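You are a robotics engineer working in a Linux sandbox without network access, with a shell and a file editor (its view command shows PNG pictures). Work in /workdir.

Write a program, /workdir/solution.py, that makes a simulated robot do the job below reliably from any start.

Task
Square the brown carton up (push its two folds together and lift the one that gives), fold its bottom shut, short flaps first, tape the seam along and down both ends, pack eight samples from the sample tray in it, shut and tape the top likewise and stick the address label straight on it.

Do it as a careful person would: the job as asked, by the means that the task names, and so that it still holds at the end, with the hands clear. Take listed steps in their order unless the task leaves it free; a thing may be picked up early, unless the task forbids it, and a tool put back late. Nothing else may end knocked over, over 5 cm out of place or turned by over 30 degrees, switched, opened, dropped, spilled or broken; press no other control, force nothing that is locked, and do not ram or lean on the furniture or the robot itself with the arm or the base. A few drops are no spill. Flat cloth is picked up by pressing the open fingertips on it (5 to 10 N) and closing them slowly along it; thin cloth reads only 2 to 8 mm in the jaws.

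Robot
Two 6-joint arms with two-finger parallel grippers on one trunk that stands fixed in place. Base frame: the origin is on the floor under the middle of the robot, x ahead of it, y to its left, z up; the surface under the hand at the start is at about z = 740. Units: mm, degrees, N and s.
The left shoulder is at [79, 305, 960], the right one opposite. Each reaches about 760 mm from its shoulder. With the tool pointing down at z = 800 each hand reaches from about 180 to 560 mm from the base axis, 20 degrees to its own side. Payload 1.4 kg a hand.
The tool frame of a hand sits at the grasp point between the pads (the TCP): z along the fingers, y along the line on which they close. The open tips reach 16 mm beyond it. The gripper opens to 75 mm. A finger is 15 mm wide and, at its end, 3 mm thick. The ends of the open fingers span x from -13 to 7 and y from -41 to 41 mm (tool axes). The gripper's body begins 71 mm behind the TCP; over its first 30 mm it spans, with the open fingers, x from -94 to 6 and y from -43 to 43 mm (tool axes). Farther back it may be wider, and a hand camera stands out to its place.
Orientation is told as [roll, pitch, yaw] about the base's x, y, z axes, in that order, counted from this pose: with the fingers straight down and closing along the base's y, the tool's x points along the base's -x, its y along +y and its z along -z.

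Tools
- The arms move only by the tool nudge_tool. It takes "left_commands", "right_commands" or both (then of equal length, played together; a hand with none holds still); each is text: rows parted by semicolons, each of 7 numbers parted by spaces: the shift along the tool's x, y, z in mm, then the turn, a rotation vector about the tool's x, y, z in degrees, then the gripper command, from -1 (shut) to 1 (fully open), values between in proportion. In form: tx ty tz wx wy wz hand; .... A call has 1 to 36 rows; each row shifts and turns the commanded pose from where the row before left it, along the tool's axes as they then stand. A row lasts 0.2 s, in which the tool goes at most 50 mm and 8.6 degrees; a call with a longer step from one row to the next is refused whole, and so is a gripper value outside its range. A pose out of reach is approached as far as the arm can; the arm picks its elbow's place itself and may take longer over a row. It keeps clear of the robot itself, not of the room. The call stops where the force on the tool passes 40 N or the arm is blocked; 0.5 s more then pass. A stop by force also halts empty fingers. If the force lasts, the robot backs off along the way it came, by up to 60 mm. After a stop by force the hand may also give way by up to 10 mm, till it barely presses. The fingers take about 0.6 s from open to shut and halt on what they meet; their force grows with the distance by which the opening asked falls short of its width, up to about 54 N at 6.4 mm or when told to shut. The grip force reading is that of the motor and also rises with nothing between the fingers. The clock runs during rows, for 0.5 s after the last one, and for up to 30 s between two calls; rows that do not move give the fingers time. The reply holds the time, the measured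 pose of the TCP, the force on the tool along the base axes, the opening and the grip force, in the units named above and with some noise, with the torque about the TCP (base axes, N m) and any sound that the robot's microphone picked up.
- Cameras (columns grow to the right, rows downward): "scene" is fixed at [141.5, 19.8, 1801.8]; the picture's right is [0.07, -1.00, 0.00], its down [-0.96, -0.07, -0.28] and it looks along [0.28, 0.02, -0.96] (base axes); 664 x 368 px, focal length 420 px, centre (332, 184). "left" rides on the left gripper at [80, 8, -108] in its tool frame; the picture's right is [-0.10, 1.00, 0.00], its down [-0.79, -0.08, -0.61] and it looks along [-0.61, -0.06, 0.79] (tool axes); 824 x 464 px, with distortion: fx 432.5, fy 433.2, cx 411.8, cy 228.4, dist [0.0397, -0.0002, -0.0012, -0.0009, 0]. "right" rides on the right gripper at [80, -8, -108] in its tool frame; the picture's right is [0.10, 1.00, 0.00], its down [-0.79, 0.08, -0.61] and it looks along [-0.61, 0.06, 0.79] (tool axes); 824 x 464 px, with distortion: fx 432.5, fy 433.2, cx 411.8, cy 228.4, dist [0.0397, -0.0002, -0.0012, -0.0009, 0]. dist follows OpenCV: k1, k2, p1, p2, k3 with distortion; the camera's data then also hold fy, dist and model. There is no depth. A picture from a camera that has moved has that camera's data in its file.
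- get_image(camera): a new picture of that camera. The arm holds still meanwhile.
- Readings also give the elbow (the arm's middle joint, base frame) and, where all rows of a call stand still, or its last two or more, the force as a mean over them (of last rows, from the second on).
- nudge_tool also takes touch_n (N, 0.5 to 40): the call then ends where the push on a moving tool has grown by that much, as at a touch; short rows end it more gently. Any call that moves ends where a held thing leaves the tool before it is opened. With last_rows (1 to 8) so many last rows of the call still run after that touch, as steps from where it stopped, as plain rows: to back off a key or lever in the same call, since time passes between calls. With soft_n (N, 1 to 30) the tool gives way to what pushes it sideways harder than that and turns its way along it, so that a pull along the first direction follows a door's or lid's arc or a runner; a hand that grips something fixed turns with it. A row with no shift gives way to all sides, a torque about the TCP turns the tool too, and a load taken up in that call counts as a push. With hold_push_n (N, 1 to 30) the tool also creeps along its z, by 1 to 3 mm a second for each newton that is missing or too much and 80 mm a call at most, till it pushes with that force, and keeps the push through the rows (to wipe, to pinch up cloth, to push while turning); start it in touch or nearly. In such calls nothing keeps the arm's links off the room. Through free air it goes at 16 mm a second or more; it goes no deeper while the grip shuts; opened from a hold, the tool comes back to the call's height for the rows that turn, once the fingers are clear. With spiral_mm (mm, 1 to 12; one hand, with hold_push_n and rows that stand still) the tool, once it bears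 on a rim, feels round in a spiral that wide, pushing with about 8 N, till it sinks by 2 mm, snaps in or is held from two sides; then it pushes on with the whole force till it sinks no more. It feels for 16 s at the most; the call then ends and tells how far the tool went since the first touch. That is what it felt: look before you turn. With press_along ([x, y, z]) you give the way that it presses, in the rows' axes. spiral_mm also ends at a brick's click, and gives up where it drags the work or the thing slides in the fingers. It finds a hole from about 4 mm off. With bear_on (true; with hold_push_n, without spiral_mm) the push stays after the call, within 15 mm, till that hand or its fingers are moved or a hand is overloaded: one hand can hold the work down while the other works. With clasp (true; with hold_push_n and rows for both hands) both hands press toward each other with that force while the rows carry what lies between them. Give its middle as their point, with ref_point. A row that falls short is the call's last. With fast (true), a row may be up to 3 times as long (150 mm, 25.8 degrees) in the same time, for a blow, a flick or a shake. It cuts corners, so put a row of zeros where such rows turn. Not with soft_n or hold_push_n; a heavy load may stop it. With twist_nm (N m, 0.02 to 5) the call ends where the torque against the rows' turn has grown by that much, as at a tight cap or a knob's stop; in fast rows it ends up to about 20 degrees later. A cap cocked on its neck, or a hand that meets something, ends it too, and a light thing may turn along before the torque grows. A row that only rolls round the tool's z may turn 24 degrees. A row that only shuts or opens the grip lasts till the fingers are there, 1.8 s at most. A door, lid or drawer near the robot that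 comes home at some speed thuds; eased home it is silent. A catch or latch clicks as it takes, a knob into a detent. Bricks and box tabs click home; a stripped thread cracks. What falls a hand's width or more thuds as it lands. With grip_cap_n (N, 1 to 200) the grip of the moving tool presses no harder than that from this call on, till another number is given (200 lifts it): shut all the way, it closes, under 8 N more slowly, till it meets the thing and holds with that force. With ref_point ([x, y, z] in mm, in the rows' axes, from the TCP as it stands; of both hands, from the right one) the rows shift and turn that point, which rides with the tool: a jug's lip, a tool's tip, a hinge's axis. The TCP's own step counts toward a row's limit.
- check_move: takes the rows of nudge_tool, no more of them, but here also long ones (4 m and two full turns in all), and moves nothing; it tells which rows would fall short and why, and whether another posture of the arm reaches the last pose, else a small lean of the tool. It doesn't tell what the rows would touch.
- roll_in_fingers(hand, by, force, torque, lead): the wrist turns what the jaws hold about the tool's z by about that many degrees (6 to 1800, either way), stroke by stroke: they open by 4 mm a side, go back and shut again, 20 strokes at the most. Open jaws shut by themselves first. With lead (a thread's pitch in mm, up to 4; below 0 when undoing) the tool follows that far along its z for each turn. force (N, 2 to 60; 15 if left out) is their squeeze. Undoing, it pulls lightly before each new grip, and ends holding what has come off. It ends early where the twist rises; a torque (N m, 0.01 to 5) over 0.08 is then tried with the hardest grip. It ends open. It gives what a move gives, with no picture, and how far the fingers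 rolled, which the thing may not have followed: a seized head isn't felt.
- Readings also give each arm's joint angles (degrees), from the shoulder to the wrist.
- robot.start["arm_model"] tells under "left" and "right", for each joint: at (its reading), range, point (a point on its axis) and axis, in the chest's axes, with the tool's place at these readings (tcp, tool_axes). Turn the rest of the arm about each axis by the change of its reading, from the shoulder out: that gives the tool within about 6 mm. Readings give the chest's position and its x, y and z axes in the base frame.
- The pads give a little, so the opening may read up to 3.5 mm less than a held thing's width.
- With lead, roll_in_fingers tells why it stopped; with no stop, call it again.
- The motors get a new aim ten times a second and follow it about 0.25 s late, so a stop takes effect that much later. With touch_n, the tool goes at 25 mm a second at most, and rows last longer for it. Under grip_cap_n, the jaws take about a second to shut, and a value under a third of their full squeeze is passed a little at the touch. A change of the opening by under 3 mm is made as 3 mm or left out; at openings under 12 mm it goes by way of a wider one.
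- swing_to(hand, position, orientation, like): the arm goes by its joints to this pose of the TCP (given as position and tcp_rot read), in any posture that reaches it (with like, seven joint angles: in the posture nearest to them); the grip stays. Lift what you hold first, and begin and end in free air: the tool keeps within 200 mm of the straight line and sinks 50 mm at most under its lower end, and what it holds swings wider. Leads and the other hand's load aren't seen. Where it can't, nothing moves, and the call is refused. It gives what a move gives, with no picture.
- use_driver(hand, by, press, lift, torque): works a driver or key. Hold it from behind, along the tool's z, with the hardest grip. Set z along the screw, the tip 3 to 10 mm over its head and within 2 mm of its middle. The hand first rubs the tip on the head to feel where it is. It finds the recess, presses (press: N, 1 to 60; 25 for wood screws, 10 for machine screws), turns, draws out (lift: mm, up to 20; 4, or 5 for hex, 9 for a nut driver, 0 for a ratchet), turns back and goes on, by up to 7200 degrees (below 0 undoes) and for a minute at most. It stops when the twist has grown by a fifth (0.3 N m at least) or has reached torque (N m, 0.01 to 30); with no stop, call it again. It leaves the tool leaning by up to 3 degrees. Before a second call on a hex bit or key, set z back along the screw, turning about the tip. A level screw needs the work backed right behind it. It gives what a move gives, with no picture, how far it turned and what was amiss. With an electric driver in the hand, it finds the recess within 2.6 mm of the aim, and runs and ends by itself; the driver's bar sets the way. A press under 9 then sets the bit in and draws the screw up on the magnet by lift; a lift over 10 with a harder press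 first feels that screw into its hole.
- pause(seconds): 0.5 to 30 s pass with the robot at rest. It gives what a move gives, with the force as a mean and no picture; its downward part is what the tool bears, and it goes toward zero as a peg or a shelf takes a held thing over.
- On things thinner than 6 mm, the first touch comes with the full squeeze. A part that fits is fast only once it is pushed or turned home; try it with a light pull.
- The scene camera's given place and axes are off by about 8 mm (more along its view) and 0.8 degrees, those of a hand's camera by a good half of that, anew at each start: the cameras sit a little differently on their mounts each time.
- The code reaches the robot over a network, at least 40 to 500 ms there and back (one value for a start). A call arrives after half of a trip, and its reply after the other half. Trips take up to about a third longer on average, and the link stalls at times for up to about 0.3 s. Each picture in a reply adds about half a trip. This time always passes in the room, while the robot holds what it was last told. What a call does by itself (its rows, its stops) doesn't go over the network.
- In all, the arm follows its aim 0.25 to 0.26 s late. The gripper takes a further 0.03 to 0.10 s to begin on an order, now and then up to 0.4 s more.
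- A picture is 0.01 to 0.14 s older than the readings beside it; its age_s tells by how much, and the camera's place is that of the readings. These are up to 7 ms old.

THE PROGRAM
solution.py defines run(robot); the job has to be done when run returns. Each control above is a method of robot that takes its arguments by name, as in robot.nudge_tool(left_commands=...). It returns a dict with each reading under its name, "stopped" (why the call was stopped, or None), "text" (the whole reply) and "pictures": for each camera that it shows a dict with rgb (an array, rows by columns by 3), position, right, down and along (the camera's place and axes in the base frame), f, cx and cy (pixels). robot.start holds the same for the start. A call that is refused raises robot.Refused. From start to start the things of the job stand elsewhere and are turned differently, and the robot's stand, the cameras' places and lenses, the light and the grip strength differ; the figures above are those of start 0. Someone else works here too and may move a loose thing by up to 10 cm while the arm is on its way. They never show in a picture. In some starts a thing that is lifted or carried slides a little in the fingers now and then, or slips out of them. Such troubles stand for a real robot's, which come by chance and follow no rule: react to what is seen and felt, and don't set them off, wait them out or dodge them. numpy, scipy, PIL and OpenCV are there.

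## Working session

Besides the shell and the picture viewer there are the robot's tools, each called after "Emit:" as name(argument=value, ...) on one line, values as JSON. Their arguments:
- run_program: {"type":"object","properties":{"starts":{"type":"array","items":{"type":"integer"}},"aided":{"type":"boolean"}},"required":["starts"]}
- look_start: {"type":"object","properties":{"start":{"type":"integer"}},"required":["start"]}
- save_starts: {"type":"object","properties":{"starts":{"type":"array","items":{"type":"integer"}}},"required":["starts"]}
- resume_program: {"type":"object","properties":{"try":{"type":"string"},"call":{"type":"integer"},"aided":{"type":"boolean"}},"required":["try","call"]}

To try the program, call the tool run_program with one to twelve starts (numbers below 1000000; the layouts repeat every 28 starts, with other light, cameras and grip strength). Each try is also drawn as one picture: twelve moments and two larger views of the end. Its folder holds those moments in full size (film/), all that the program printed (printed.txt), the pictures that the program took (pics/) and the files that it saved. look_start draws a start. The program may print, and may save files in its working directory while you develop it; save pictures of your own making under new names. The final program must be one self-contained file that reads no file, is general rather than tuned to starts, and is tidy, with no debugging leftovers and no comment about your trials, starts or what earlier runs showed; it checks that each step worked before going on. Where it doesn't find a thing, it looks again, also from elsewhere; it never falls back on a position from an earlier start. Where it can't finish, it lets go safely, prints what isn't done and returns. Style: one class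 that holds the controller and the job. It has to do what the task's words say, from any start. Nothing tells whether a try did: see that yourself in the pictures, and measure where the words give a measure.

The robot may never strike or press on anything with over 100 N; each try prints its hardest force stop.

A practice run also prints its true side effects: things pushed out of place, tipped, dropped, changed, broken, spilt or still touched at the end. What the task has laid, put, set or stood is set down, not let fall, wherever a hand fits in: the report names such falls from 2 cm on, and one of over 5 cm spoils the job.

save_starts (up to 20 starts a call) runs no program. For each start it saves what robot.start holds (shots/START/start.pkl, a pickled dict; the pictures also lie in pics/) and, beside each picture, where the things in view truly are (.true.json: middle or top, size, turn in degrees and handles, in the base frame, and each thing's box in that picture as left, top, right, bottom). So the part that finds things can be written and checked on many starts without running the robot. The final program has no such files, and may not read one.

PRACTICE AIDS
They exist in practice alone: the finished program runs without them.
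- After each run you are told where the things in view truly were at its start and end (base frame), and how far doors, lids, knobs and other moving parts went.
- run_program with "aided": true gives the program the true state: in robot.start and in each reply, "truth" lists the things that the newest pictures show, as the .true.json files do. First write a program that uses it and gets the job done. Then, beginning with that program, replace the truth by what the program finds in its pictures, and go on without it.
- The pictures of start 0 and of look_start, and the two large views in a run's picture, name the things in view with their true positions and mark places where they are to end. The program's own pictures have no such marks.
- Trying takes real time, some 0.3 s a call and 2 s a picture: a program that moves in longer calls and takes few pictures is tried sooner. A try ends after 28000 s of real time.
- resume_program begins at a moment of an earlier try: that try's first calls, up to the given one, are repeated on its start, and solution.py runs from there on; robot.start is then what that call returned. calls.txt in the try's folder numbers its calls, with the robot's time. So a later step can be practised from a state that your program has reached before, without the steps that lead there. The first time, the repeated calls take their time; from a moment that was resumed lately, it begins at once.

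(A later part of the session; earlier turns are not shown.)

```bash
cd /workdir && cp -r src bak/src083 && cat src/c_vision.py src/d_ctl.py
```

```text
# Usual size of an arm's errors: joint zeros, shift and tilt of its base, shift and turn of its camera, zoom (%).
ERROR_SIZES = vec(1.2, 0.8, 0.8, 2.5, 2.5, 2.5, 10, 10, 5, 0.6, 0.6, 4, 4, 10, 0.4, 0.4, 0.4, 0.3)


def project(view, points):
    seen = (points - view.centre) @ view.axes @ view.lens.T
    return seen[..., :2] / np.maximum(seen[..., 2:], 5)


def matches(views):
    """Spots that two views share, as rows of: the two views' numbers, the pixel in one, the pixel in the other."""
    sift, found, rows = cv2.SIFT_create(600, contrastThreshold=0.015), {}, []
    for number, view in enumerate(views):
        spots, looks = sift.detectAndCompute(cv2.cvtColor(view.rgb, cv2.COLOR_RGB2GRAY), np.uint8(view.free))
        if len(spots) > 1:
            found[number] = np.array([point.pt for point in spots]) - 0.25, np.sqrt(looks / looks.sum(1, keepdims=True))
    for a, b in combinations(found, 2):
        unlike = 1 - found[a][1] @ found[b][1].T
        best, two = unlike.argmin(1), np.partition(unlike, 1, axis=1)
        sure = (unlike.argmin(0)[best] == np.arange(len(best))) & (two[:, 0] < 0.6 * two[:, 1])
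        rows += [(a, b, *found[a][0][i], *found[b][0][best[i]]) for i in np.flatnonzero(sure)]
    return np.array(rows)


def misses(views, rows):
    """By how many pixels the two lines of sight of each match pass each other."""
    a, b = rows[:, :2].T.astype(int)
    centres = np.array([view.centre for view in views])
    casts = np.array([view.axes @ np.linalg.inv(view.lens) for view in views])
    one, other = (unit(np.einsum('nij,nj->ni', casts[k], np.insert(pixels, 2, 1, axis=1)))
                  for k, pixels in ((a, rows[:, 2:4]), (b, rows[:, 4:])))
    first, second = np.cross(centres[a] - centres[b], one), np.cross(centres[a] - centres[b], other)
    return views[0].lens[0, 0] * (first * other).sum(1) / np.hypot(norm(first), norm(second))


def camera_axes(shot):
    return np.column_stack([shot['right'], shot['down'], shot['along']])


def cover(view, bodies, shrink=1):
    """The pixels that convex bodies cover, in a picture `shrink` times smaller."""
    mask = np.zeros(view.rgb[::shrink, ::shrink].shape[:2], np.uint8)
    for body in bodies:
        corners = np.clip(project(view, body), -5000, 5000) * 8 / shrink
        cv2.fillConvexPoly(mask, cv2.convexHull(np.int32(corners.round())), 1, shift=3)
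    return mask


def shade(view, colour):
    """A picture that is above zero where the view has this colour."""
    if colour not in view.shades:
        r, g, b = cv2.split(cv2.GaussianBlur(np.float32(view.rgb * view.balance), (0, 0), 0.8))
        red = np.minimum(0.75 * r - 2 * g + b, r - 1.3 * b) - 3
        view.shades[colour] = {'red': red, 'card': np.minimum(r - 1.55 * b - 3, -red), 'white': g - 150,
                               'blue': b / (r + 1), 'tray': np.minimum(1.1 * b - r, 140 - g)}[colour]
    return view.shades[colour]


def pick(picture, pixels):
    """A picture's values at an array of pixels, zero outside it."""
    pixels = np.float32(pixels)
    return cv2.remap(np.float32(picture), pixels.reshape(len(pixels), -1, 2), None,
                     cv2.INTER_LINEAR).reshape(pixels.shape[:-1])


def share(views, colour, points):
    """For each point, the share of the views of it that show this colour there."""
    seen, hits = 1e-6, 0
    for view in views:
        pixels = project(view, points)
        weight = pick(view.free, pixels) * unit(points - view.centre)[..., 2] ** 2
        seen, hits = seen + weight, hits + weight * (pick(shade(view, colour), pixels) > 0)
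    return hits / seen


CELL = 4
PLAN = np.stack(np.meshgrid(np.arange(100, 780, CELL), np.arange(-720, 720, CELL), 0.0, indexing='ij'), -1)[:, :, 0]


def search(views, colour, shape, headings, count):
    """The places and headings at which a shape best matches a plan of its colour."""
    plan = np.float32(share(views, colour, PLAN + Z * np.mean([body[:, 2].max() for body in shape(0, 0, 0)])))
    scores = []
    for heading in headings:
        inside = np.zeros((131, 131), np.uint8)
        for body in shape(0, 0, heading):
            cv2.fillConvexPoly(inside, cv2.convexHull(np.int32(np.round(body[:, 1::-1] / CELL + 65))), 1)
        around = cv2.dilate(inside, np.ones((9, 9), np.uint8)) - inside
        scores.append(cv2.filter2D(plan, -1, inside / inside.sum() - around / around.sum(),
                                   borderType=cv2.BORDER_CONSTANT))
    scores = np.array(scores)
    for _ in range(count):
        k, i, j = np.unravel_index(scores.argmax(), scores.shape)
        if scores[k, i, j] > 0.2:
            yield np.r_[PLAN[i, j, :2], headings[k]]
        scores[:, norm(PLAN - PLAN[i, j]) < 40] = -1


def outline(view, bodies, colour, reach):
    """Points along the outline of some bodies, each with the nearest end of their colour across it."""
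    corners = np.vstack(bodies)
    pixels, edges, first = project(view, corners), [], 0
    if np.min((corners - view.centre) @ view.axes[:, 2]) < 20:
        return None
    for body in bodies:
        hull = first + cv2.convexHull(np.float32(pixels[first:first + len(body)]), returnPoints=False)[:, 0]
        for a, b in zip(hull, np.roll(hull, 1)):
            count = min(int(norm(pixels[a] - pixels[b]) / 10) + 1, 30)
            edges += [(a, b, (k + 0.5) / count) for k in range(count)]
        first += len(body)
    a, b, t = map(np.array, zip(*edges))
    spots = project(view, corners[a] + t[:, None] * (corners[b] - corners[a]))
    out = unit(pixels[b] - pixels[a]) @ [[0, 1], [-1, 0]]
    shown = (pick(view.free, spots) == 1) & (pick(cover(view, bodies), spots + 3 * out) == 0)
    steps = np.arange(-reach, reach + 1)
    lines = spots[:, None] + steps[:, None] * out[:, None]
    values = pick(shade(view, colour), lines)
    ends = (values[:, :-1] > 0) & (values[:, 1:] <= 0) & (pick(view.free, lines)[:, 1:] == 1)
    kept = np.flatnonzero(shown & ends.any(1))
    k = np.where(ends, abs(steps[:-1] + 0.5), np.inf).argmin(1)[kept]
    found = lines[kept, k] + (values[kept, k] / (values[kept, k] - values[kept, k + 1]))[:, None] * out[kept]
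    return Record(view=view, a=a[kept], b=b[kept], t=t[kept, None], out=out[kept], found=found, shown=shown.sum())


def outlines(views, bodies, colour, reach):
    return [rim for rim in (outline(view, bodies, colour, reach) for view in views) if rim and rim.shown]


def gaps(rims, bodies):
    """By how many pixels the bodies' outlines lie beyond the ones found."""
    corners = np.vstack(bodies)
    return np.concatenate([[]] + [
        ((project(rim.view, corners[rim.a] + rim.t * (corners[rim.b] - corners[rim.a])) - rim.found) * rim.out).sum(1)
        for rim in rims])


def improve(fault, x, scale):
    """One step of a robust fit; x counts in usual sizes from a first guess."""
    miss = fault(x)
    slopes = np.array([fault(x + 0.01 * change) - miss for change in np.eye(len(x))]) / 0.01
    weighted = slopes * 0.2 / (scale + miss ** 2 / scale) ** 2
    return x - np.linalg.solve(weighted @ slopes.T + np.eye(len(x)), weighted @ miss + x)


def fit(views, colour, shape, guess, spread, reach=30):
    """The numbers at which a shape best fits its colour's outline, and the share of the outline that agrees."""
    x = np.zeros(len(guess))
    for width in np.geomspace(reach, 4, 7).astype(int):
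        rims = outlines(views, shape(*guess + x * spread), colour, width)
        x = improve(lambda y: gaps(rims, shape(*guess + y * spread)), x, width / 2)
    agreed = np.sum(abs(gaps(rims, shape(*guess + x * spread))) < 3)
    return guess + x * spread, agreed / max(sum(rim.shown for rim in rims), 15)


def fit_carton(views, carton, offset, turn):
    def posed(x, y, heading, corner, *upper):
        return altered(carton, middle=vec(x, y, 0), heading=heading, corner=corner, upper=vec(*upper))
    guess = np.r_[(carton.middle + offset)[:2], carton.heading + turn, carton.corner, carton.upper]
    spread = vec(40, 40, 15, 10 * (carton.corner > 2 and carton.lower[0] == 0), *[12 * (carton.on == 'flaps')] * 4)
    numbers, agreed = fit(views, 'card', lambda *numbers: carton_shape(posed(*numbers)), guess, spread, 40)
    return altered(posed(*numbers), middle=np.mean(carton_shape(posed(*numbers))[::3], axis=(0, 1))), agreed


THINGS = {'carton': ('card', flat_shape, range(-150, -29, 5)), 'gun': ('red', gun_shape, range(-60, 61, 6)),
          'label': ('white', label_shape, range(-30, 31, 10)), 'sample': ('red', cap_shape, [0])}


def spot(views, name, tries=4):
    """Where things of one kind lie, as x, y and heading, the best fit first."""
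    colour, shape, headings = THINGS[name]
    fits = [fit(views, colour, shape, guess, vec(10, 10, 5), 16)
            for guess in search(views, colour, shape, headings, tries)]
    found = []
    for numbers, agreed in sorted(fits, key=lambda result: -result[1]):
        if agreed > 0.4 and all(norm(numbers[:2] - other[:2]) > 35 for other in found):
            found.append(numbers)
    return found


def tray_under(views, point):
    """Points along the rim of the tray that lies under a point."""
    plan = share(views, 'tray', PLAN + (TABLE + 8) * Z) + share(views, 'red', PLAN + SAMPLE_TOP * Z)
    patches = cv2.findContours(cv2.morphologyEx(np.uint8(plan > 0.5), cv2.MORPH_OPEN, np.ones((3, 3))),
                               cv2.RETR_EXTERNAL, cv2.CHAIN_APPROX_SIMPLE)[0]
    patch = max(map(cv2.convexHull, patches),
                key=lambda hull: cv2.pointPolygonTest(hull, (point[1::-1] - PLAN[0, 0, 1::-1]) / CELL, True))
    corners = cv2.boxPoints(cv2.minAreaRect(patch))[:, ::-1] * CELL + PLAN[0, 0, :2]
    return np.linspace(corners, np.roll(corners, 1, 0), 40).reshape(-1, 2)


def tape_depth(views, point, normal, across):
    """How much less blue a point of the carton shows than the card on either side of it, in the views that face it."""
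    depths = []
    for view in views:
        pixels = project(view, point + np.outer((-42, 42, -10, 10), across))
        if unit(view.centre - point) @ normal > 0.25 and pick(view.free, pixels).all():
            blue = pick(shade(view, 'blue'), pixels)
            depths.append(1 - blue[2:].sum() / blue[:2].sum())
    return depths


HOME = vec(0, 5, 95, 70, 90, 0)
SURVEY = np.array([
    (5, 25, 60, 70, 120, -100), (25, 40, 70, 65, 95, -95), (30, -5, 145, 40, 145, -90), (45, 0, 140, -5, 130, -95),
    (15, 0, 135, -55, 30, -85), (15, 25, 130, -45, 140, 85), (-25, 10, 105, 10, 35, -35), (10, 30, 85, 30, 35, -65),
    (30, 0, 120, 50, 40, -5), (-25, 0, 140, 10, 35, 45), (10, 35, 100, 10, 25, 105), (10, 45, 80, 55, 20, 95),
    (-25, 0, 110, 80, 40, 110), (40, 5, 105, 75, 95, 70), (25, 30, 80, 65, 125, 75), (25, 30, 70, 40, 105, 40)], float)


class Packer:
    """The controller and the job. A step that cannot be done raises RuntimeError."""

    def __init__(self, robot):
        self.robot = robot
        self.reply = robot.start
        self.heard = ''
        self.errors = {camera: np.zeros(len(ERROR_SIZES)) for camera in CAMERAS}
        self.sent = {hand: solve(hand, *self.reading(hand)) for hand in HANDS}
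        self.goal = {hand: self.posture(hand, self.sent[hand], 75) for hand in HANDS}
        self.grip = dict.fromkeys(HANDS, 75)
        self.load = dict.fromkeys(HANDS)
        self.balance = {camera: np.ones(3) for camera in CAMERAS}
        self.carton = self.seen = self.things = self.trays = None
        self.tries = 0
        self.mounts = {'scene': (robot.start['pictures']['scene']['position'],
                                 camera_axes(robot.start['pictures']['scene']))}
        for hand in HANDS:
            (p, R), shot = self.reading(hand), robot.start['pictures'][hand]
            self.mounts[hand] = R.T @ (shot['position'] - p), R.T @ camera_axes(shot)

    # Moving the arms

    def reading(self, hand):
        roll, pitch, yaw = self.reply[hand + '_tcp_rot']
        return vec(*self.reply[hand + '_position']), rz(yaw) @ ry(pitch) @ rx(roll) @ DOWN

    def where(self, hand, at=TIP):
        """The true place of a point of the tool, and the tool's axes."""
        q = solve(hand, *self.reading(hand))
        p, R = place(hand, q + GIVE * STIFFNESS * np.radians(q - self.sent[hand]), self.errors[hand])
        return p + R @ at, R

    def lag(self, hand):
        """How far the tool is from its goal. A goal with a force is met only where something bears that force."""
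        goal = self.goal[hand]
        return self.where(hand, goal.at)[0] - goal.p - goal.R @ goal.at

    def opening(self, hand):
        return self.reply[hand + '_grip_width']

    def posture(self, hand, q, grip=None):
        p, R = place(hand, q, self.errors[hand])
        return pose(p + R @ TIP, R, grip)

    def joints(self, hand, goal):
        """The readings that put the tool at a goal. Beyond a joint's range, its place counts for more than its turn."""
        errors, base = self.errors[hand], BASE[hand]
        tilt = rotation([*errors[9:11], 0])
        q = solve(hand, base + tilt.T @ (goal.p - base - errors[6:9]), tilt.T @ goal.R) - errors[:6]
        q -= sag(hand, q)
        if np.all((LOW < q) & (q < HIGH)):
            return q

        def fault(angles):
            p, R = place(hand, angles, errors)
            return np.r_[3 * (p - goal.p + (R - goal.R) @ goal.at), turn_of(R @ goal.R.T)]
        return least_squares(fault, np.clip(q, LOW + 1, HIGH - 1), bounds=(LOW, HIGH), ftol=1e-3, max_nfev=15).x

    def command(self, hand, goal):
        """The angles to ask of the soft joints, so that they reach a goal under its force and the hand's load."""
        q = self.joints(hand, goal)
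        p, R, points, axes = chain(hand, q)
        moments = np.cross(p + R @ goal.at - points, goal.force)
        if self.load[hand]:
            moments += np.cross(p + R @ self.load[hand].middle - points, self.load[hand].weight * Z)
        return np.clip(q + (axes * moments).sum(1) / 1000 * (np.degrees(1 / STIFFNESS) + GIVE), LOW - 1, HIGH + 1)

    def note(self, reply):
        self.reply = reply
        self.heard += ' '.join(line for line in reply['text'].splitlines() if line.startswith('heard'))

    def wait(self, seconds):
        self.note(self.robot.pause(seconds=seconds))

    def anchor(self, hand, q):
        """Go to a posture by an absolute move, so that the pose from which the rows count is known."""
        p, R, _, _ = chain(hand, q)
        M = R @ DOWN
        angles = [bearing((M[2, 2], M[2, 1])), -np.degrees(np.arcsin(M[2, 0])), bearing(M[:, 0])]
        self.note(self.robot.swing_to(hand=hand, position=p.tolist(), orientation=vec(*angles).tolist(),
                                      like=np.insert(q, 2, 0).tolist()))
        self.sent[hand], self.goal[hand] = q, self.posture(hand, q)

    def play(self, paths, **options):
        """Play a list of goals for each hand, a row or more for each goal."""
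        rows = {hand: [] for hand in paths}
        for k in range(max(map(len, paths.values()))):
            ends, count = {}, 0
            for hand, path in paths.items():
                goal = self.goal[hand] = path[min(k, len(path) - 1)]
                self.grip[hand] = self.grip[hand] if goal.grip is None else goal.grip
                ends[hand] = self.command(hand, goal)
                step = row(hand, self.sent[hand], ends[hand])
                count = max(count, norm(step[:3]) / 42, norm(step[3:]) / 7.5)
            for hand, end in ends.items():
                angles = np.linspace(self.sent[hand], end, int(count) + 2)
                rows[hand] += [' '.join(f'{v:.4f}' for v in (*row(hand, a, b), self.grip[hand] / 37.5 - 1))
                               for a, b in zip(angles, angles[1:])]
                self.sent[hand] = end
        for k in range(0, max(map(len, rows.values())), 36):
            self.note(self.robot.nudge_tool(**{hand + '_commands': ';'.join(rows[hand][k:k + 36]) for hand in rows},
                                            **options))
            trouble = self.reply['stopped'] or ' '.join(key for key in self.reply if 'out of reach' in key)
            if trouble:
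                for hand in paths:
                    self.sent[hand] = solve(hand, *self.reading(hand))
                    self.goal[hand] = self.posture(hand, self.sent[hand])
                raise RuntimeError(trouble)

    def move(self, step=20, turn=6, cap=None, **goals):
        """Go straight through each hand's goal or list of goals, by at most `step` mm and `turn` degrees a row."""
        lists = {hand: [self.goal[hand]] + (way if isinstance(way, list) else [way]) for hand, way in goals.items()}
        paths = {hand: [] for hand in goals}
        for k in range(1, min(map(len, lists.values()))):
            legs = {hand: way[k - 1:k + 1] for hand, way in lists.items()}
            count = max(max(norm(b.p - a.p + (b.R - a.R) @ b.at) / step, norm(turn_of(a.R.T @ b.R)) / turn,
                            norm(b.force - a.force) / 3) for a, b in legs.values())
            for hand, (a, b) in legs.items():
                paths[hand] += [between(a, b, t) for t in shares(count)]
        self.play(paths, **({'grip_cap_n': cap} if cap else {}))

    def jaws(self, hand, opening, cap=None):
        """Set the jaws where the hand stands; tells how far open they stay."""
        self.move(cap=cap, **{hand: [altered(self.goal[hand], grip=opening)] * 4})
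        return self.opening(hand)

    def both(self, goal, stations, **options):
        """Move both hands through goal(hand, *station) for each station."""
        self.move(**{hand: [goal(hand, *station) for station in stations] for hand in HANDS}, **options)

    def lack(self, hand, goal):
        """How far the hand and its load would have to rise to be clear of all that is on the table."""
        points = np.vstack(hand_bodies(self.grip[hand]) + ([self.load[hand].points] if self.load[hand] else []))
        points = goal.p + points @ goal.R.T
        heights = LABEL_HEIGHT + 15
        if self.carton:
            axes = rz(self.carton.heading)
            corners, local = np.vstack(carton_shape(self.carton)) @ axes, points @ axes
            away = norm((local - np.clip(local, corners.min(0), corners.max(0)))[:, :2])
            heights = np.maximum(heights, corners[:, 2].max() + 18 - 8 * np.maximum(away - 22, 0))
        return max(0, np.max(heights - points[:, 2]))

    def travel(self, **goals):
        """Swing the hands to goals in free air, over whatever is in the way."""
        ends = {hand: (self.joints(hand, self.goal[hand]), self.joints(hand, goal)) for hand, goal in goals.items()}
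        count = int(max(abs(b - a).max() for a, b in ends.values()) / 5) + 3
        paths = {}
        for hand, goal in goals.items():
            way = [self.posture(hand, q) for q in np.linspace(*ends[hand], count)]
            lack = np.array([self.lack(hand, station) for station in way])
            lack = np.max([lack, np.r_[lack[1:], 0], np.r_[0, lack[:-1]]], axis=0)
            lift = np.minimum(np.maximum.accumulate(lack), np.maximum.accumulate(lack[::-1])[::-1])
            paths[hand] = [shifted(station, rise * Z, grip=goal.grip if k else None)
                           for k, (station, rise) in enumerate(zip(way, lift))] + [way[-1]]
        self.move(step=40, turn=7, **paths)

    def park(self, *hands):
        self.travel(**{hand: self.posture(hand, HOME) for hand in hands})

    def lift_off(self, hand):
        self.move(step=10, **{hand: [shifted(self.goal[hand]), shifted(self.goal[hand], 30 * Z)]})

    def let_go(self, hand, opening, back):
        self.jaws(hand, opening)
        self.move(step=12, **{hand: shifted(self.goal[hand], back=back)})

    def take(self, hand, load):
        """Grip a thing from above, if it still lies where it was seen, and lift it."""
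        self.travel(**{hand: shifted(load.home, 70 * Z)})
        seen, agreed = fit([self.look(hand)], *THINGS[load.name][:2], load.place, vec(10, 10, 5))
        expect(agreed > 0.4 and norm(seen - load.place) < 7, f'the {load.name} is not where it was')
        self.move(step=12, **{hand: load.home})
        expect(abs(self.jaws(hand, 0, load.squeeze) - load.width) < 5, f'the fingers missed the {load.name}')
        self.load[hand] = load
        self.move(step=15, **{hand: shifted(load.home, load.lift * Z, grip=0)})
        self.check_hold(hand)

    def holds(self, hand):
        return self.load[hand] and self.opening(hand) > self.load[hand].width - 5

    def check_hold(self, hand):
        expect(self.holds(hand), f'the {self.load[hand].name} slipped out of the fingers')

    def put_back(self, hand):
        home = self.load[hand].home
        self.travel(**{hand: shifted(home, self.load[hand].lift * Z, grip=0)})
        self.move(**{hand: shifted(home, 25 * Z, grip=0)})
        self.move(step=5, **{hand: shifted(home, -Z, grip=0)})
        self.load[hand] = None
        self.move(**{hand: shifted(home, -Z, grip=0)})
        self.let_go(hand, home.grip - 8, 90)

    def back_off(self):
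        """Stop pushing, lift both hands off the work, and put back what they carry."""
        self.load = {hand: self.load[hand] if self.holds(hand) else None for hand in HANDS}
        self.move(**{hand: [shifted(self.goal[hand], grip=0 if self.load[hand] else min(self.opening(hand) + 8, 75))] * 4
                     for hand in HANDS})
        for hand in HANDS:
            self.park(hand)
            self.anchor(hand, HOME)
        for hand in HANDS:
            if self.load[hand] and self.load[hand].home:
                self.put_back(hand)
```

```bash
cd /workdir && cat src/e_see.py src/f_square.py src/g_shut.py
```

```text
    # Seeing

    def look(self, camera):
        shot = self.robot.get_image(camera=camera)['pictures'][camera]
        lens = np.array([[shot['f'], 0, shot['cx'] - 0.5], [0, shot.get('fy', shot['f']), shot['cy'] - 0.5], [0, 0, 1]])
        rgb = np.ascontiguousarray(shot['rgb'], np.uint8)
        rgb, inside = (cv2.undistort(picture, lens, vec(*shot.get('dist', [0] * 5)))
                       for picture in (rgb, np.full(rgb.shape[:2], 255, np.uint8)))
        view = Record(camera=camera, rgb=rgb, given_lens=lens, balance=self.balance[camera], shades={})
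        if camera in HANDS:
            shift, turn = self.mounts[camera]
            R = camera_axes(shot) @ turn.T
            view.q = solve(camera, shot['position'] - R @ shift, R)
        self.seat(view)
        parts = [part for hand in HANDS for part in self.arm_shape(hand)[:3 if hand == camera else None]]
        hidden = cover(view, [part for part in parts if np.mean((part - view.centre) @ view.axes[:, 2]) > 30])
        view.free = cv2.dilate(hidden | (inside < 255), np.ones((11, 11), np.uint8)) == 0
        return view

    def arm_shape(self, hand):
        p, R = self.where(hand, NONE)
        joints = chain(hand, solve(hand, p, R))[2]
        return ([p + body @ R.T for body in hand_bodies(self.opening(hand))]
                + [np.vstack([end + block(*[(-30, 30)] * 3) for end in joints[k:k + 2]]) for k in (1, 2, 3)])

    def seat(self, view):
        """Set the true place of a view's camera from the errors found."""
        errors, (shift, turn) = self.errors[view.camera], self.mounts[view.camera]
        p, R = place(view.camera, view.q, errors) if view.camera in HANDS else (errors[6:9], rotation(errors[:3]))
        view.centre = p + (R if view.camera in HANDS else np.eye(3)) @ (shift + turn @ errors[11:14])
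        view.axes = R @ turn @ rotation(errors[14:17])
        view.lens = view.given_lens * vec(1 + errors[17] / 100, 1 + errors[17] / 100, 1)

    def vantage(self, hand, target, distance, slope, around=0):
        """A goal from which the hand's camera looks down at a target, which shows above the open fingers."""
        slope = max(slope, np.degrees(np.arccos(min(1, (norm((target - BASE[hand])[:2]) - 110) / distance))))
        R = rz(outward(hand, target) - SIDE[hand] * around) @ ry(slope - 66) @ DOWN
        return pose(target, R, 0 if self.load[hand] else 75, self.mounts[hand][0] + distance * ry(-24) @ Z)

    def survey(self):
        """Look over the table from many postures, to find the robot's own errors and the things of the job."""
        views = []
        for hand in HANDS:
            self.anchor(hand, HOME)
        for last, q in zip([HOME, *SURVEY], [*SURVEY, HOME]):
            self.play({hand: [self.posture(hand, last + t * (q - last)) for t in shares(abs(q - last).max() / 6)]
                       for hand in HANDS})
            views += [self.look(hand) for hand in HANDS]
        views.append(self.look('scene'))
        self.calibrate(views, [], (30, 15, 8, 4, 2, 1, 0.6, 0.6))
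        self.balance_colours(views)
        for looks in (((75, -25), (70, 30)), ((60, 0), (80, 50)), ((55, -40), (65, 15))):
            found = self.find_things(views)
            targets = {'left': np.mean(found['sample'] or [vec(450, 350, 0)], axis=0),
                       'right': np.mean(found['label'] + found['gun'] or [vec(450, -350, 0)], axis=0)}
            for slope, around in looks:
                self.travel(**{hand: self.vantage(hand, vec(*targets[hand][:2], SAMPLE_TOP), 300, slope, around)
                               for hand in HANDS})
                views += [self.look(hand) for hand in HANDS]
            for scales in ((4, 2, 1), (2, 1, 0.6)):
                found = self.find_things(views)
                self.calibrate(views, [(name, numbers) for name in found for numbers in found[name]], scales)
            found = self.find_things(views)
            if all(found.values()) and len(found['sample']) >= 8:
                break
        else:
            raise RuntimeError('I do not find the carton, the tape gun, the label and eight samples')
        self.things, gun = found, found['gun'][0]
        self.carton = self.seen = flat_carton(*found['carton'][0])
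        self.trays = {'left': tray_under(views, np.mean(found['sample'], axis=0)),
                      'right': np.vstack([tray_under(views, gun), gun[:2] + block(range(-150, 151, 10), (-72, 72))])}

    def find_things(self, views):
        """The flat carton, the gun, the label on its feeder and the samples that are not packed yet."""
        found = {name: spot(views, name)[:1] for name in ('carton', 'gun', 'label')[bool(self.carton):]}
        found['sample'] = [cap for cap in spot(views, 'sample', 14) if not self.packed(cap)
                           and all(norm(cap[:2] - gun[:2]) > 170 for gun in found['gun'])][:8]
        return found

    def packed(self, cap):
        return self.carton and np.all(abs((cap - self.carton.middle) @ rz(self.carton.heading))[:2] < (LONG, WIDE))

    def look_around(self):
        """Find the carton and the loose things anew, from other places at each try."""
        self.find_carton()
        views = []
        for far, slope in ((270, 85), (380, 76), (490, 65), (590, 54)):
            targets = {hand: BASE[hand][:2] + far * unit(self.trays[hand].mean(0) - BASE[hand][:2]) for hand in HANDS}
            self.travel(**{hand: self.vantage(hand, vec(*targets[hand], SAMPLE_TOP), 320, slope, 20 * sin(120 * self.tries))
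                           for hand in HANDS})
            views += [self.look(hand) for hand in HANDS]
        self.things = self.find_things(views)

    def thing(self, name, rank=0):
        """Where a thing lies; of several, the one of this rank by distance from the left arm."""
        found = sorted(self.things[name], key=lambda place: norm((place - BASE['left'])[:2]))
        expect(found, f'I find no {name}')
        return found[min(rank, len(found) - 1)]

    def calibrate(self, views, things, scales):
        """Find the errors of the arms and cameras at which the views agree with each other and with known shapes."""
        rows, count = matches(views), len(CAMERAS) * len(ERROR_SIZES)

        def shapes(x):
            return [THINGS[name][1](*numbers + 10 * change)
                    for (name, numbers), change in zip(things, x[count:].reshape(-1, 3))]

        def fault(x):
            self.errors = dict(zip(CAMERAS, x[:count].reshape(len(CAMERAS), -1) * ERROR_SIZES))
            for view in views:
                self.seat(view)
            return np.concatenate([misses(views, near)] + [gaps(*pair) / 2 for pair in zip(rims, shapes(x))])
        x = np.r_[np.ravel([self.errors[camera] / ERROR_SIZES for camera in CAMERAS]), np.zeros(3 * len(things))]
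        for scale in scales:
            near = rows[abs(misses(views, rows)) < 4 * scale]
            rims = [outlines(views, bodies, THINGS[name][0], int(2 + 4 * scale))
                    for (name, _), bodies in zip(things, shapes(x))]
            x = improve(fault, x, scale)
            fault(x)
        self.goal = {hand: self.posture(hand, self.sent[hand]) for hand in HANDS}

    def balance_colours(self, views):
        """Scale each camera's colours so that the carton, the brownest wide thing before the robot, looks alike."""
        points = block(range(260, 580, 10), range(-200, 200, 10), (TABLE,))
        for camera, balance in self.balance.items():
            colours = np.vstack([
                np.column_stack([pick(plane, project(view, points)) for plane in cv2.split(view.rgb)])
                [pick(view.free, project(view, points)) == 1] for view in views if view.camera == camera])
            colours = colours[(colours[:, 0] > 90) & (colours[:, 0] < 1.55 * colours[:, 1])]
            colours /= colours[:, :1]
            brown = np.median(colours[colours[:, 2] < np.percentile(colours[:, 2], 30)], axis=0)
            balance[:] = vec(1, 0.78, 0.51) / brown

    def view_carton(self, slope=42, around=10):
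        middle = np.vstack(carton_shape(self.carton)).mean(0)
        self.travel(**{hand: self.vantage(hand, middle + 30 * SIDE[hand] * Y, 380, slope, around) for hand in HANDS})
        return [self.look(camera) for camera in CAMERAS]

    def find_carton(self, **changes):
        """See whether the carton is as expected or still as last seen, and where; if neither, look from elsewhere."""
        hoped = self.carton = altered(self.carton, **changes)
        guesses = [hoped, altered(self.seen, middle=hoped.middle), altered(hoped, upper=self.seen.upper)]
        offsets = [NONE] + [rz(a) @ X * far for far in (45, 95) for a in range(0, 360, 45)]
        for slope, around in ((42, 10), (48, 35), (36, -10)):
            views, best = self.view_carton(slope, around), 0.55
            for turn, offset in product((0, 35, -35), offsets):
                for guess in guesses:
                    carton, agreed = fit_carton(views, guess, offset, turn)
                    if agreed > best + 0.04:
                        found, best = carton, agreed
                if best > 0.75 - abs(turn) / 350:
                    break
            if best > 0.55:
                self.carton = self.seen = found
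                return views
        raise RuntimeError('the carton does not show as it should')

    # Squaring and turning the carton

    def corridor(self, x):
        """The right and left bounds of the free table between the trays, for a carton at this x."""
        return [SIDE[hand] * np.min(SIDE[hand] * rim[:, 1] + 2 * np.maximum(abs(rim[:, 0] - x) - 135, 0))
                for hand, rim in sorted(self.trays.items(), reverse=True)]

    def spot_near(self, x, y, room=145):
        """A place for the carton's middle, with so much room to either tray."""
        right, left = self.corridor(x)
        return vec(x, np.clip(y, right + room, left - room), self.carton.middle[2])

    def line_up(self):
        """Slide the flat carton to where both hands have room at its folds."""
        def room(middle):
            (right, left), folds = self.corridor(middle[0]), {hand: middle[:2] + (0, 185 * SIDE[hand]) for hand in HANDS}
            return min(left - middle[1] - 158, middle[1] - right - 158, norm(roll - folds['right']) - 78, 42,
                       *[norm(self.trays[hand] - folds[hand]).min() for hand in HANDS]) - abs(middle - 450 * X).sum() / 20
        roll = gun_shape(*self.thing('gun'))[1].mean(0)[:2]
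        spot = max(block(range(410, 491, 10), range(-150, 131, 2), (TABLE,)), key=room)
        for _ in range(4):
            self.find_carton()
            start, turn = self.carton.middle, self.carton.heading + 90
            if abs(turn) < 3 and norm((start - spot)[:2] * (0.5, 1)) < 9:
                return

            def under(hand, t):
                offset = vec(np.clip((430 - start[0]) / 2, -42, 48), 110 * SIDE[hand], 0)
                return (start + t * (spot - start) + rz(turn * (1 - t)) @ offset) * (1, 1, 0)

            def drag(hand, t, height, force=0, pull=0):
                way = under(hand, t + 0.1) - under(hand, t)
                return pose(under(hand, t) + (TABLE + height) * Z, rz(turn * (1 - t)) @ ry(-12) @ DOWN, 30,
                            vec(3, 0, 16), pull * way / max(norm(way), 0.5) - force * Z)
            self.travel(**{hand: drag(hand, 0, 40) for hand in HANDS})
            self.both(drag, [(0, 10), (0, 10, 7), *[(t, 10, 7, 3) for t in shares(5)], (1, 15), (1, 40)], step=8)
        raise RuntimeError('the flat carton does not slide into place')

    def squeeze(self, raised):
        """Push the folds together, lift the right one, and go on past square so that the carton stays open."""
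        M, side = rz(self.carton.heading + 90), SIDE.get
        fold = self.carton.middle * vec(1, 1, 0) + M @ vec(-10, LONG + WIDE, TABLE)
        floor = dict.fromkeys(HANDS, 0)

        def tip(hand, y, z, lean=20, force=NONE):
            return pose(fold + M @ vec(0, y, z + floor[hand]), M @ rx(-side(hand) * lean) @ DOWN, 0,
                        vec(-2, -3 * side(hand), 16), M @ force)

        def beside(hand, z, force=0):
            return tip(hand, side(hand) * (LONG + WIDE + 9) - LONG - WIDE, z, 16 + 4 * side(hand), -force * Z)

        def pushing(hand, corner, force, slide=0, gap=0):
            if hand == 'left':
                return tip(hand, -slide, 2, 20 + corner / 10, -force * Y)
            notch = vec(0, -2 * LONG - (2 * WIDE + gap) * cos(corner), (2 * WIDE + gap) * sin(corner))
            return tip(hand, notch[1] - slide, notch[2] + BOARD + raised, np.interp(corner, (70, 110), (20, 10)),
                       -force * unit(notch))
        self.travel(**{hand: beside(hand, 30) for hand in HANDS})
        self.both(beside, [(0,), (-1, 6)], step=6)
        floor = {hand: self.where(hand, self.goal[hand].at)[0][2] - TABLE for hand in HANDS}
        self.move(left=beside('left', 3), right=beside('right', 9))
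        self.both(pushing, [(2, 2), (3.2, 10)], step=4)
        for station in ((5, 20), (10, 20), (20, 15), (35, 12)):
            expect(self.clasps(), 'a finger slid off its fold')
            self.both(pushing, [station], step=8)
        right, left = self.corridor(fold[0])
        slide = np.clip(fold[1] - LONG - (left + right) / 2, 20, 70)
        self.carton = altered(self.carton, middle=fold + M @ vec(10, -LONG - slide - 5, 0), corner=86)
        self.both(pushing, [(50, 10, slide / 3), (65, 8, slide * 2 / 3), (80, 7, slide), (90, 6, slide),
                            (100, 4, slide, -2)], step=8)
        self.move(left=[tip('left', 15 - slide, 20, 30), tip('left', 40 - slide, 190, 30), tip('left', 190, 190, 0)])
        self.move(right=[pushing('right', corner, 0, slide, -2) for corner in (110, 120, 128, 134, 139)], step=8)
        self.wait(3)
        self.move(right=[pushing('right', corner, 0, slide, 4) for corner in range(130, 60, -10)], step=6)
        self.move(right=shifted(self.goal['right'], 40 * Z))

    def clasps(self):
        """Whether something between the hands bears their push."""
        return (self.lag('right') - self.lag('left'))[1] < 20

    def square_up(self):
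        if self.carton.corner < 10:
            self.line_up()
            self.squeeze(-2.5 * sin(120 * self.tries))
            self.find_carton()
        expect(abs(self.carton.corner - 90) < 18, 'the carton does not stay square')

    def tip_over(self, half, grip, x, **then):
        """Clasp the carton between both hands, `grip` off its middle, and tip it a quarter turn away from the robot."""
        before = self.carton
        if before.on == then['on']:
            return
        start, turn = before.middle, wrap(before.heading, 90)
        corners = (np.vstack(carton_shape(before)) - start) @ rz(turn)
        spot = self.spot_near(x, 0)

        def middle(t, above=0):
            point = start + t * (spot - start) - (ry(90 * t) @ grip - grip)
            return vec(*point[:2], TABLE + above - np.min(corners @ ry(90 * t)[2]))

        def clasp(hand, t, above, gap=0, force=7.5):
            M = rz(turn * (1 - t)) @ ry(90 * t)
            return pose(middle(t, above) + M @ (grip + SIDE[hand] * (half + gap) * Y), M @ ry(-66) @ inward(hand, 47),
                        50, vec(-5, 0, 16), -SIDE[hand] * force * M @ Y)
        self.travel(**{hand: clasp(hand, 0, 0, 45, 0) for hand in HANDS})
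        self.both(clasp, [(0, 0, 0, 0), (0, 0)], step=10)
        self.carton = altered(before, middle=middle(1), **then)
        t, above = 0, 0
        for leg in np.array_split(np.linspace(0, 1, 16), 5):
            if not self.clasps():
                break
            t, above = leg[-1], 10
            self.both(clasp, [(share, above) for share in leg], step=15)
        else:
            above = -2
            self.both(clasp, [(t, above)], step=4)
        self.both(clasp, [(t, above, 0, 0), (t, above, 45, 0)], step=8)
        self.find_carton()
        expect(self.carton.on == then['on'], 'the carton did not tip over')

    # Folding the flaps

    def on_carton(self, along, across, up):
        """A point counted from the middle of the seam, at the height of the long flaps' creases."""
        return self.carton.middle + rz(self.carton.heading) @ vec(along, across, TALL + up)

    def fold_short_flaps(self, deepest):
        """Bend both short flaps well past level till their creases have set, as they will spring back."""
        def push(hand, angle):
            point = self.on_carton(SIDE[hand] * (LONG - 52 * sin(angle) + 4 * cos(angle)), 0,
                                   52 * cos(angle) + 4 * sin(angle) - BOARD)
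            lean = np.interp(angle, (110, 140, 175), (38, 25, 3))
            return pose(point, rz(self.carton.heading - 90) @ ry(-5) @ inward(hand, lean), 0, vec(-3, 0, 16))
        self.travel(**{hand: shifted(push(hand, -30), back=25) for hand in HANDS})
        self.carton = altered(self.carton, upper=self.carton.upper * (1, 0, 1, 0) + (0, 85, 0, 85))
        self.both(push, np.linspace([-30], [deepest], 20))
        self.wait(25)
        self.both(push, np.linspace([deepest], [30], 14))
        self.find_carton()
        expect(min(self.carton.upper[1::2]) > 55, 'a short flap does not stay folded')

    @contextmanager
    def pinching(self, hold):
        """Hold a long flap in the right hand for a while, then look what has become of the carton."""
        goal = on_flap(self.carton, hold, 37)
        self.travel(left=self.posture('left', HOME), right=shifted(goal, back=65))
        try:
            self.move(step=12, right=goal)
            expect(1 < self.jaws('right', 0, 30) < 7, 'the fingers missed the flap')
            yield partial(self.lead, hold)
        finally:
            self.let_go('right', 19, 60)
        self.find_carton()

    def lead(self, hold, angle=None, down=-1.5, **changes):
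        """Bend the pinched flap to an angle, or slide the carton by it to another middle and heading."""
        start = self.carton
        end = self.carton = altered(start, upper=start.upper.copy(), **changes)
        if angle is not None:
            end.upper[1 + hold.side] = angle
        ways = {name: vars(end)[name] - vars(start)[name] for name in ('middle', 'heading', 'upper')}
        states = [altered(start, **{name: vars(start)[name] + t * way for name, way in ways.items()})
                  for t in shares(max(abs(ways['heading']), *abs(ways['upper'])) / 3.5)]
        self.move(step=8, right=[on_flap(state, hold, 0, down) for state in states])
        expect(self.opening('right') > 1, 'the flap slipped out of the fingers')

    def bring(self, hold, middle, heading, within=9):
        """Slide the carton by a flap to a place and heading, unless it is there."""
        for _ in range(4):
            if norm((middle - self.carton.middle)[:2]) < within and abs(heading - self.carton.heading) < within / 3:
                return
            with self.pinching(hold) as lead:
                lead(middle=middle, heading=heading)
        raise RuntimeError('the carton does not slide into place')

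    def crease(self, lead):
        """Hold a long flap bent till its crease has set, and ease it back to where it will rest."""
        lead(78, 3)
        self.wait(20)
        lead(43, 0)

    def fold_right_flap(self):
        """Fold the first long flap, while the left hand holds the short ones down out of its way."""
        def hold_down(along, up):
            return pose(self.on_carton(along, 22, up), rz(self.carton.heading) @ ry(45) @ DOWN, 0)
        if self.carton.upper[0] < 28:
            with self.pinching(RIGHT_FLAP) as lead:
                lead(0, middle=self.spot_near(440, -35), heading=70)
                self.travel(left=hold_down(0, 110))
                self.move(step=10, left=[hold_down(-52, 50), hold_down(-52, -8)])
                lead(48, 3)
                self.move(step=15, left=[hold_down(-30, 15), hold_down(20, 110)])
                self.park('left')
                lead(heading=25, down=0)
                self.crease(lead)
                lead(middle=self.spot_near(480, -35), heading=62)
        expect(self.carton.upper[0] > 28, 'a long flap does not stay folded')

    def fold_left_flap(self):
        if self.carton.upper[2] < 28:
            self.bring(BENT_FLAP, self.spot_near(480, -35), 62, 18)
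            with self.pinching(LEFT_FLAP) as lead:
                self.crease(lead)
        expect(self.carton.upper[2] > 28, 'a long flap does not stay folded')
```

```bash
cd /workdir && cat src/h_tape.py src/i_pack.py src/y_run.py; cat dev/calls.py
```

```text
    # Taping

    def take_gun(self):
        gun = self.thing('gun')
        home = pose(vec(*gun[:2], GUN_HEIGHT - 1) + rz(gun[2]) @ HANDLE, rz(gun[2]) @ GUN_GRIP, 60, NONE)
        points = block(range(-150, 151, 50), (-62, 62), (-29, 29))
        self.take('right', Record(name='gun', place=gun, home=home, width=21, squeeze=200, lift=200, weight=4.6,
                                  middle=(vec(10, 0, -6) - HANDLE) @ GUN_GRIP, points=(points - HANDLE) @ GUN_GRIP))

    def roller(self, along, up, tilt, push=0, press=0):
        """A goal for the gun's roller, with the handle raised by `tilt` toward the near end."""
        M = rz(self.carton.heading)
        return pose(self.on_carton(along, -4, BOARD + up), M @ ry(tilt) @ rx(90) @ GUN_GRIP, 0,
                    (ROLLER - HANDLE) @ GUN_GRIP, M @ vec(push, 0, -press))

    def roll(self, *stations):
        self.move(step=5, turn=2, right=[self.roller(*station) for station in stations])
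        self.check_hold('right')

    def press(self, along, across, force):
        """Press on the shut carton with the left fingertips."""
        goal = pose(self.on_carton(along, across, BOARD), rz(self.carton.heading) @ ry(-5) @ inward('left', 30), 0,
                    vec(5, 0, 16))
        self.travel(left=shifted(goal, 30 * Z))
        self.move(step=8, left=[goal, altered(goal, force=-force * Z)])

    def hold_shut(self):
        """Press both long flaps down with the open left fingers."""
        def at(angle):
            return pose(self.on_carton(-70, 0, 56 * cos(angle) + 2), rz(self.carton.heading - 26) @ ry(-45) @ DOWN,
                        min(75, 2.2 * (WIDE - 54 * sin(angle))), vec(5, 0, 16), -np.interp(angle, (42, 90), (0, 19)) * Z)
        self.travel(left=shifted(at(0), vec(-70, 110, 30)))
        self.move(left=shifted(at(0), 20 * Z))
        self.move(step=6, left=[at(angle) for angle in range(30, 91, 5)])
        self.carton = altered(self.carton, upper=np.full(4, 90.0))

    def roll_tape(self):
        """Roll up the far end, along the seam and down the near end, and tilt the blade into the tape there."""
        self.heard = ''
        self.roll((150, 30, 64), (142, -50, 74), (126, -54, 77), (126, -54, 77, -7), (125, -40, 76, -7, -1),
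                  (125, -25, 72, -7, -1), (125, -8, 68, -6, -1))
        expect('rip' in self.heard or self.tries, 'the tape does not take on the far end')
        self.roll((124, 0, 66, -4), (119, 11, 64, -2, 1), (108, 13, 62, -1, 2), (92, 12, 60, -1, 6), (72, 12, 60, -1, 10))
        if (self.lag('right') @ rz(self.carton.heading))[0] > 15:
            self.roll((100, 12, 60), (95, 25, 60, -1), (85, 12, 60, -1, 4), (72, 12, 60, -1, 10))
        self.lift_off('left')
        self.move(left=shifted(self.goal['left'], vec(-40, 170, 30)))
        self.roll((20, 12, 58, -1, 10), (-40, 12, 52, -1, 10), (-95, 12, 48, -1, 10))
        self.press(40, 42, 14)
        self.heard = ''
        self.roll((-108, 12, 44, -1, 5), (-135, 14, 42, -1), (-135, -5, 40), (-125, -5, 38, 5), (-125, -50, 38, 7, 1))
        snaps = self.heard.count('snap')
        for tilt in range(44, 61, 4):
            self.roll((-125, -50, tilt, 6, 1))
            if self.heard.count('snap') > snaps:
                break
        self.move(step=10, right=[self.roller(-165, -45, tilt), self.roller(-165, 50, 45)])
        expect('snap' in self.heard or self.tries, 'the tape does not part at the blade')

    def check_tape(self):
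        views, M = self.find_carton(), rz(self.carton.heading)
        expect(min(self.carton.upper[::2]) > 80, 'the tape does not hold the flaps')
        self.travel(left=self.vantage('left', self.on_carton(LONG, 0, -30), 250, 50, 90))
        views.append(self.look('left'))
        spots = [(self.on_carton(along, 0, BOARD), Z) for along in np.linspace(-96, 96, 8)]
        spots += [(self.on_carton(end * (LONG + BOARD), 0, -down), end * M[:, 0]) for end in (-1, 1) for down in (9, 27, 45)]
        expect(all(max(tape_depth(views, *spot, M[:, 1]), default=1) > -9 for spot in spots), 'the tape has a gap')

    def tape(self, x):
        """Tape the upper seam, with the carton at this x, where the gun reaches both its ends."""
        middle = self.spot_near(x, -48, 125)
        if self.carton.upper[0] < 65:
            self.bring(BENT_FLAP, middle, outward('right', middle - 147 * rz(18) @ Y))
        self.park('left')
        self.take_gun()
        self.travel(right=self.roller(150, 95, 60))
        self.hold_shut()
        self.roll_tape()
        self.lift_off('left')
        self.park('left')
        self.put_back('right')
        self.check_tape()

    # Packing

    def face_left_arm(self, side, turn):
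        """Set the carton's length in line with the left arm, or turned from that, by the flap on this side."""
        middle = self.spot_near(375, -15)
        self.bring(altered(MID_FLAP, side=side), middle, outward('left', middle) + turn, 15)

    def at_sample(self, foot, attitude, tilt, grip):
        """A goal for the foot of a sample that is held by its top, with the fingers tilted forward."""
        R = ry(-tilt) @ DOWN
        return pose(foot, attitude @ R, grip, TIP + vec(-3, 0, -30) @ R)

    def pack(self, slot):
        """Stand a sample in a slot. The hand just fits in the carton, so its tilt sets the place along it."""
        def at(across, up, tilt=slot.enter, grip=0):
            M, along = rz(wrap(self.carton.heading, 180)), np.interp(tilt, (0, 11, 22, 36, 42), (-3, 21, 42, 64, 75))
            foot = self.carton.middle + M @ vec(along, slot.side * across, up - TALL + BOARD)
            return self.at_sample(foot, M @ rx(6 * slot.side) @ ry(slot.tilt - tilt), slot.tilt, grip)
        sample = self.thing('sample', slot.rank)
        home = min((self.at_sample(vec(*sample[:2], SAMPLE_TOP - 46), rz(outward('left', sample) - turn), slot.tilt, 64)
                    for turn in sorted(range(-70, 71, 10), key=abs)), key=crowding)
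        self.take('left', Record(name='sample', place=sample, home=home, width=43, squeeze=25, lift=95, weight=0.6,
                                 middle=TIP, points=home.at + drum(0, 0, 23, (0, 46)) @ home.R))
        self.travel(left=at(22, 208))
        self.check_hold('left')
        self.move(step=10, left=[at(28, 68), at(34, 55), at(34, 9)])
        self.move(step=4, turn=2, left=[at(34, 9, slot.end), at(34, 3, slot.end)])
        self.check_hold('left')
        self.load['left'] = None
        self.things['sample'] = [other for other in self.things['sample'] if other is not sample]
        self.jaws('left', 53)
        self.move(step=10, left=[at(34, 28, slot.end, 53), at(24, 63, slot.tilt, 53), at(22, 178, slot.tilt, 53)])
        self.find_carton()

    # Labelling

    def at_label(self, point, heading, tilt, grip=0):
        return pose(point, rz(heading) @ ry(tilt) @ rz(38) @ np.column_stack([Y, Z, X]), grip)

    def take_label(self):
        label = self.thing('label')
        goal = self.at_label(vec(*label[:2], LABEL_HEIGHT) - 43 * rz(label[2]) @ X, label[2], 23, 30)
        self.travel(right=shifted(goal, vec(-21, -12, 40)))
        self.move(step=8, right=[shifted(goal, vec(-21, -12, 0)), goal])
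        self.jaws('right', 0, 15)
        self.move(step=5, right=shifted(goal, 100 * Z, grip=0))
        self.load['right'] = Record(name='label', home=None, width=0, weight=0, middle=TIP,
                                    points=TIP + block((0, 100), (-40, 40), (-65,)) @ goal.R)

    def label(self):
        """Lay the label on the right flap, its drooping far end first, and press it on."""
        def at(along, up, grip=0):
            return self.at_label(self.on_carton(along, -34, BOARD + up), self.carton.heading, 24, grip)
        if not self.load['right']:
            self.take_label()
        self.travel(right=at(-26, 95))
        self.move(step=5, right=[at(-26, 52), at(-33, 35), at(-40, 20), at(-43, 8)])
        self.press(40, -25, 12)
        self.load['right'] = None
        self.move(step=4, right=[at(-43, 11, 11)] * 3 + [at(-103, 17, 11)])
        self.move(right=shifted(at(-110, 50, 11), -120 * Y))
        for along in (0, -42):
            self.lift_off('left')
            self.press(along, -34, 8)
        self.lift_off('left')
        x, y, z = self.on_carton(0, -34, 1)
        label, agreed = fit(self.view_carton(), 'white', partial(label_shape, z=z), vec(x, y, self.carton.heading),
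                            vec(15, 15, 8), 40)
        expect(agreed > 0.4 and abs(label[2] - self.carton.heading) < 5, 'the label is not straight on the carton')

    # The job

    def steps(self):
        long_flaps = [self.fold_right_flap, self.fold_left_flap]
        parts = {
            'finding the things': [self.survey],
            'squaring the carton': [self.square_up],
            'folding its bottom': [partial(self.tip_over, LONG + BOARD, 14 * Z, 410, on='flaps', heading=90),
                                   partial(self.fold_short_flaps, 150), *long_flaps],
            'taping its bottom': [partial(self.tape, 385)],
            'turning it over': [partial(self.tip_over, WIDE + BOARD, 25 * X, 440, on='end', heading=0),
                                partial(self.tip_over, WIDE + BOARD, -36 * X, 455, on='flaps', heading=0, corner=90,
                                        upper=np.zeros(4), lower=np.full(4, 90.0))],
            'packing the samples': [partial(self.face_left_arm, -1, 0), *[partial(self.pack, slot) for slot in END_SLOTS],
                                    partial(self.face_left_arm, -1, 90), partial(self.face_left_arm, 1, 180),
                                    *[partial(self.pack, slot) for slot in END_SLOTS + MID_SLOTS]],
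            'folding its top': [lambda: self.bring(altered(MID_FLAP, side=1), self.spot_near(410, 0), 90, 12),
                                partial(self.fold_short_flaps, 145), *long_flaps],
            'taping its top': [partial(self.tape, 415)],
            'sticking the label on': [self.label]}
        return [(name, step) for name, steps in parts.items() for step in steps]

    def attempt(self, step):
        """Do a step. After a mishap, free the hands, see how things stand, and begin the step anew."""
        for self.tries in range(3):
            try:
                if self.tries:
                    self.back_off()
                if self.tries and self.carton:
                    self.look_around()
                return step()
            except (RuntimeError, self.robot.Refused) as trouble:
                print(f'Mishap: {trouble}')
        raise RuntimeError('a step failed time and again')

    def work(self):
        steps = self.steps()
        try:
            while steps:
                self.attempt(steps[0][1])
                steps.pop(0)
            print('The carton is packed, taped and labelled.')
        except Exception as trouble:
            print(f'Stopped, as {trouble}. Not done:', ', '.join(dict(steps)))
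        with suppress(Exception):
            self.back_off()


def run(robot):
    Packer(robot).work()
# calls.py glob [from to] [filter]: one line per call
exec(open('/workdir/dev/off.py').read()); a, b = map(int, sys.argv[2:4]) if len(sys.argv) > 3 else (0, 9999)
for d in sorted(glob.glob('runs/' + sys.argv[1])):
    print(d)
    for c in data(d):
        if a <= c['n'] <= b and 'where' in c and (len(sys.argv) < 5 or any(k in c['at'] for k in sys.argv[4:])):
            r = c['r']; o = []
            for h in c['hands']:
                g = c['goal'][h]; p, R = c['where'][h]; o.append('%s %s e%s F%s w%.0f' % (h[0].upper(), I(p), I(p - g['p'] - g['R'] @ g['at']), I(r[h + '_force']), r[h + '_grip_width']))
            print(c['n'], c['at'], *o, ' '.join('%s%s:%.0f' % (t['name'].split()[2][0], t['name'].split()[3][0], t['now']) for t in r.get('truth', []) if t['name'].endswith(('flap', 'left wall')) and abs(t['now']) > 0.5), *[l[6:] for l in r['text'].split('\n') if l.startswith('heard')], (r['stopped'] or '')[:80], *[str(r[k])[:100] for k in r if 'out of reach' in k])
```

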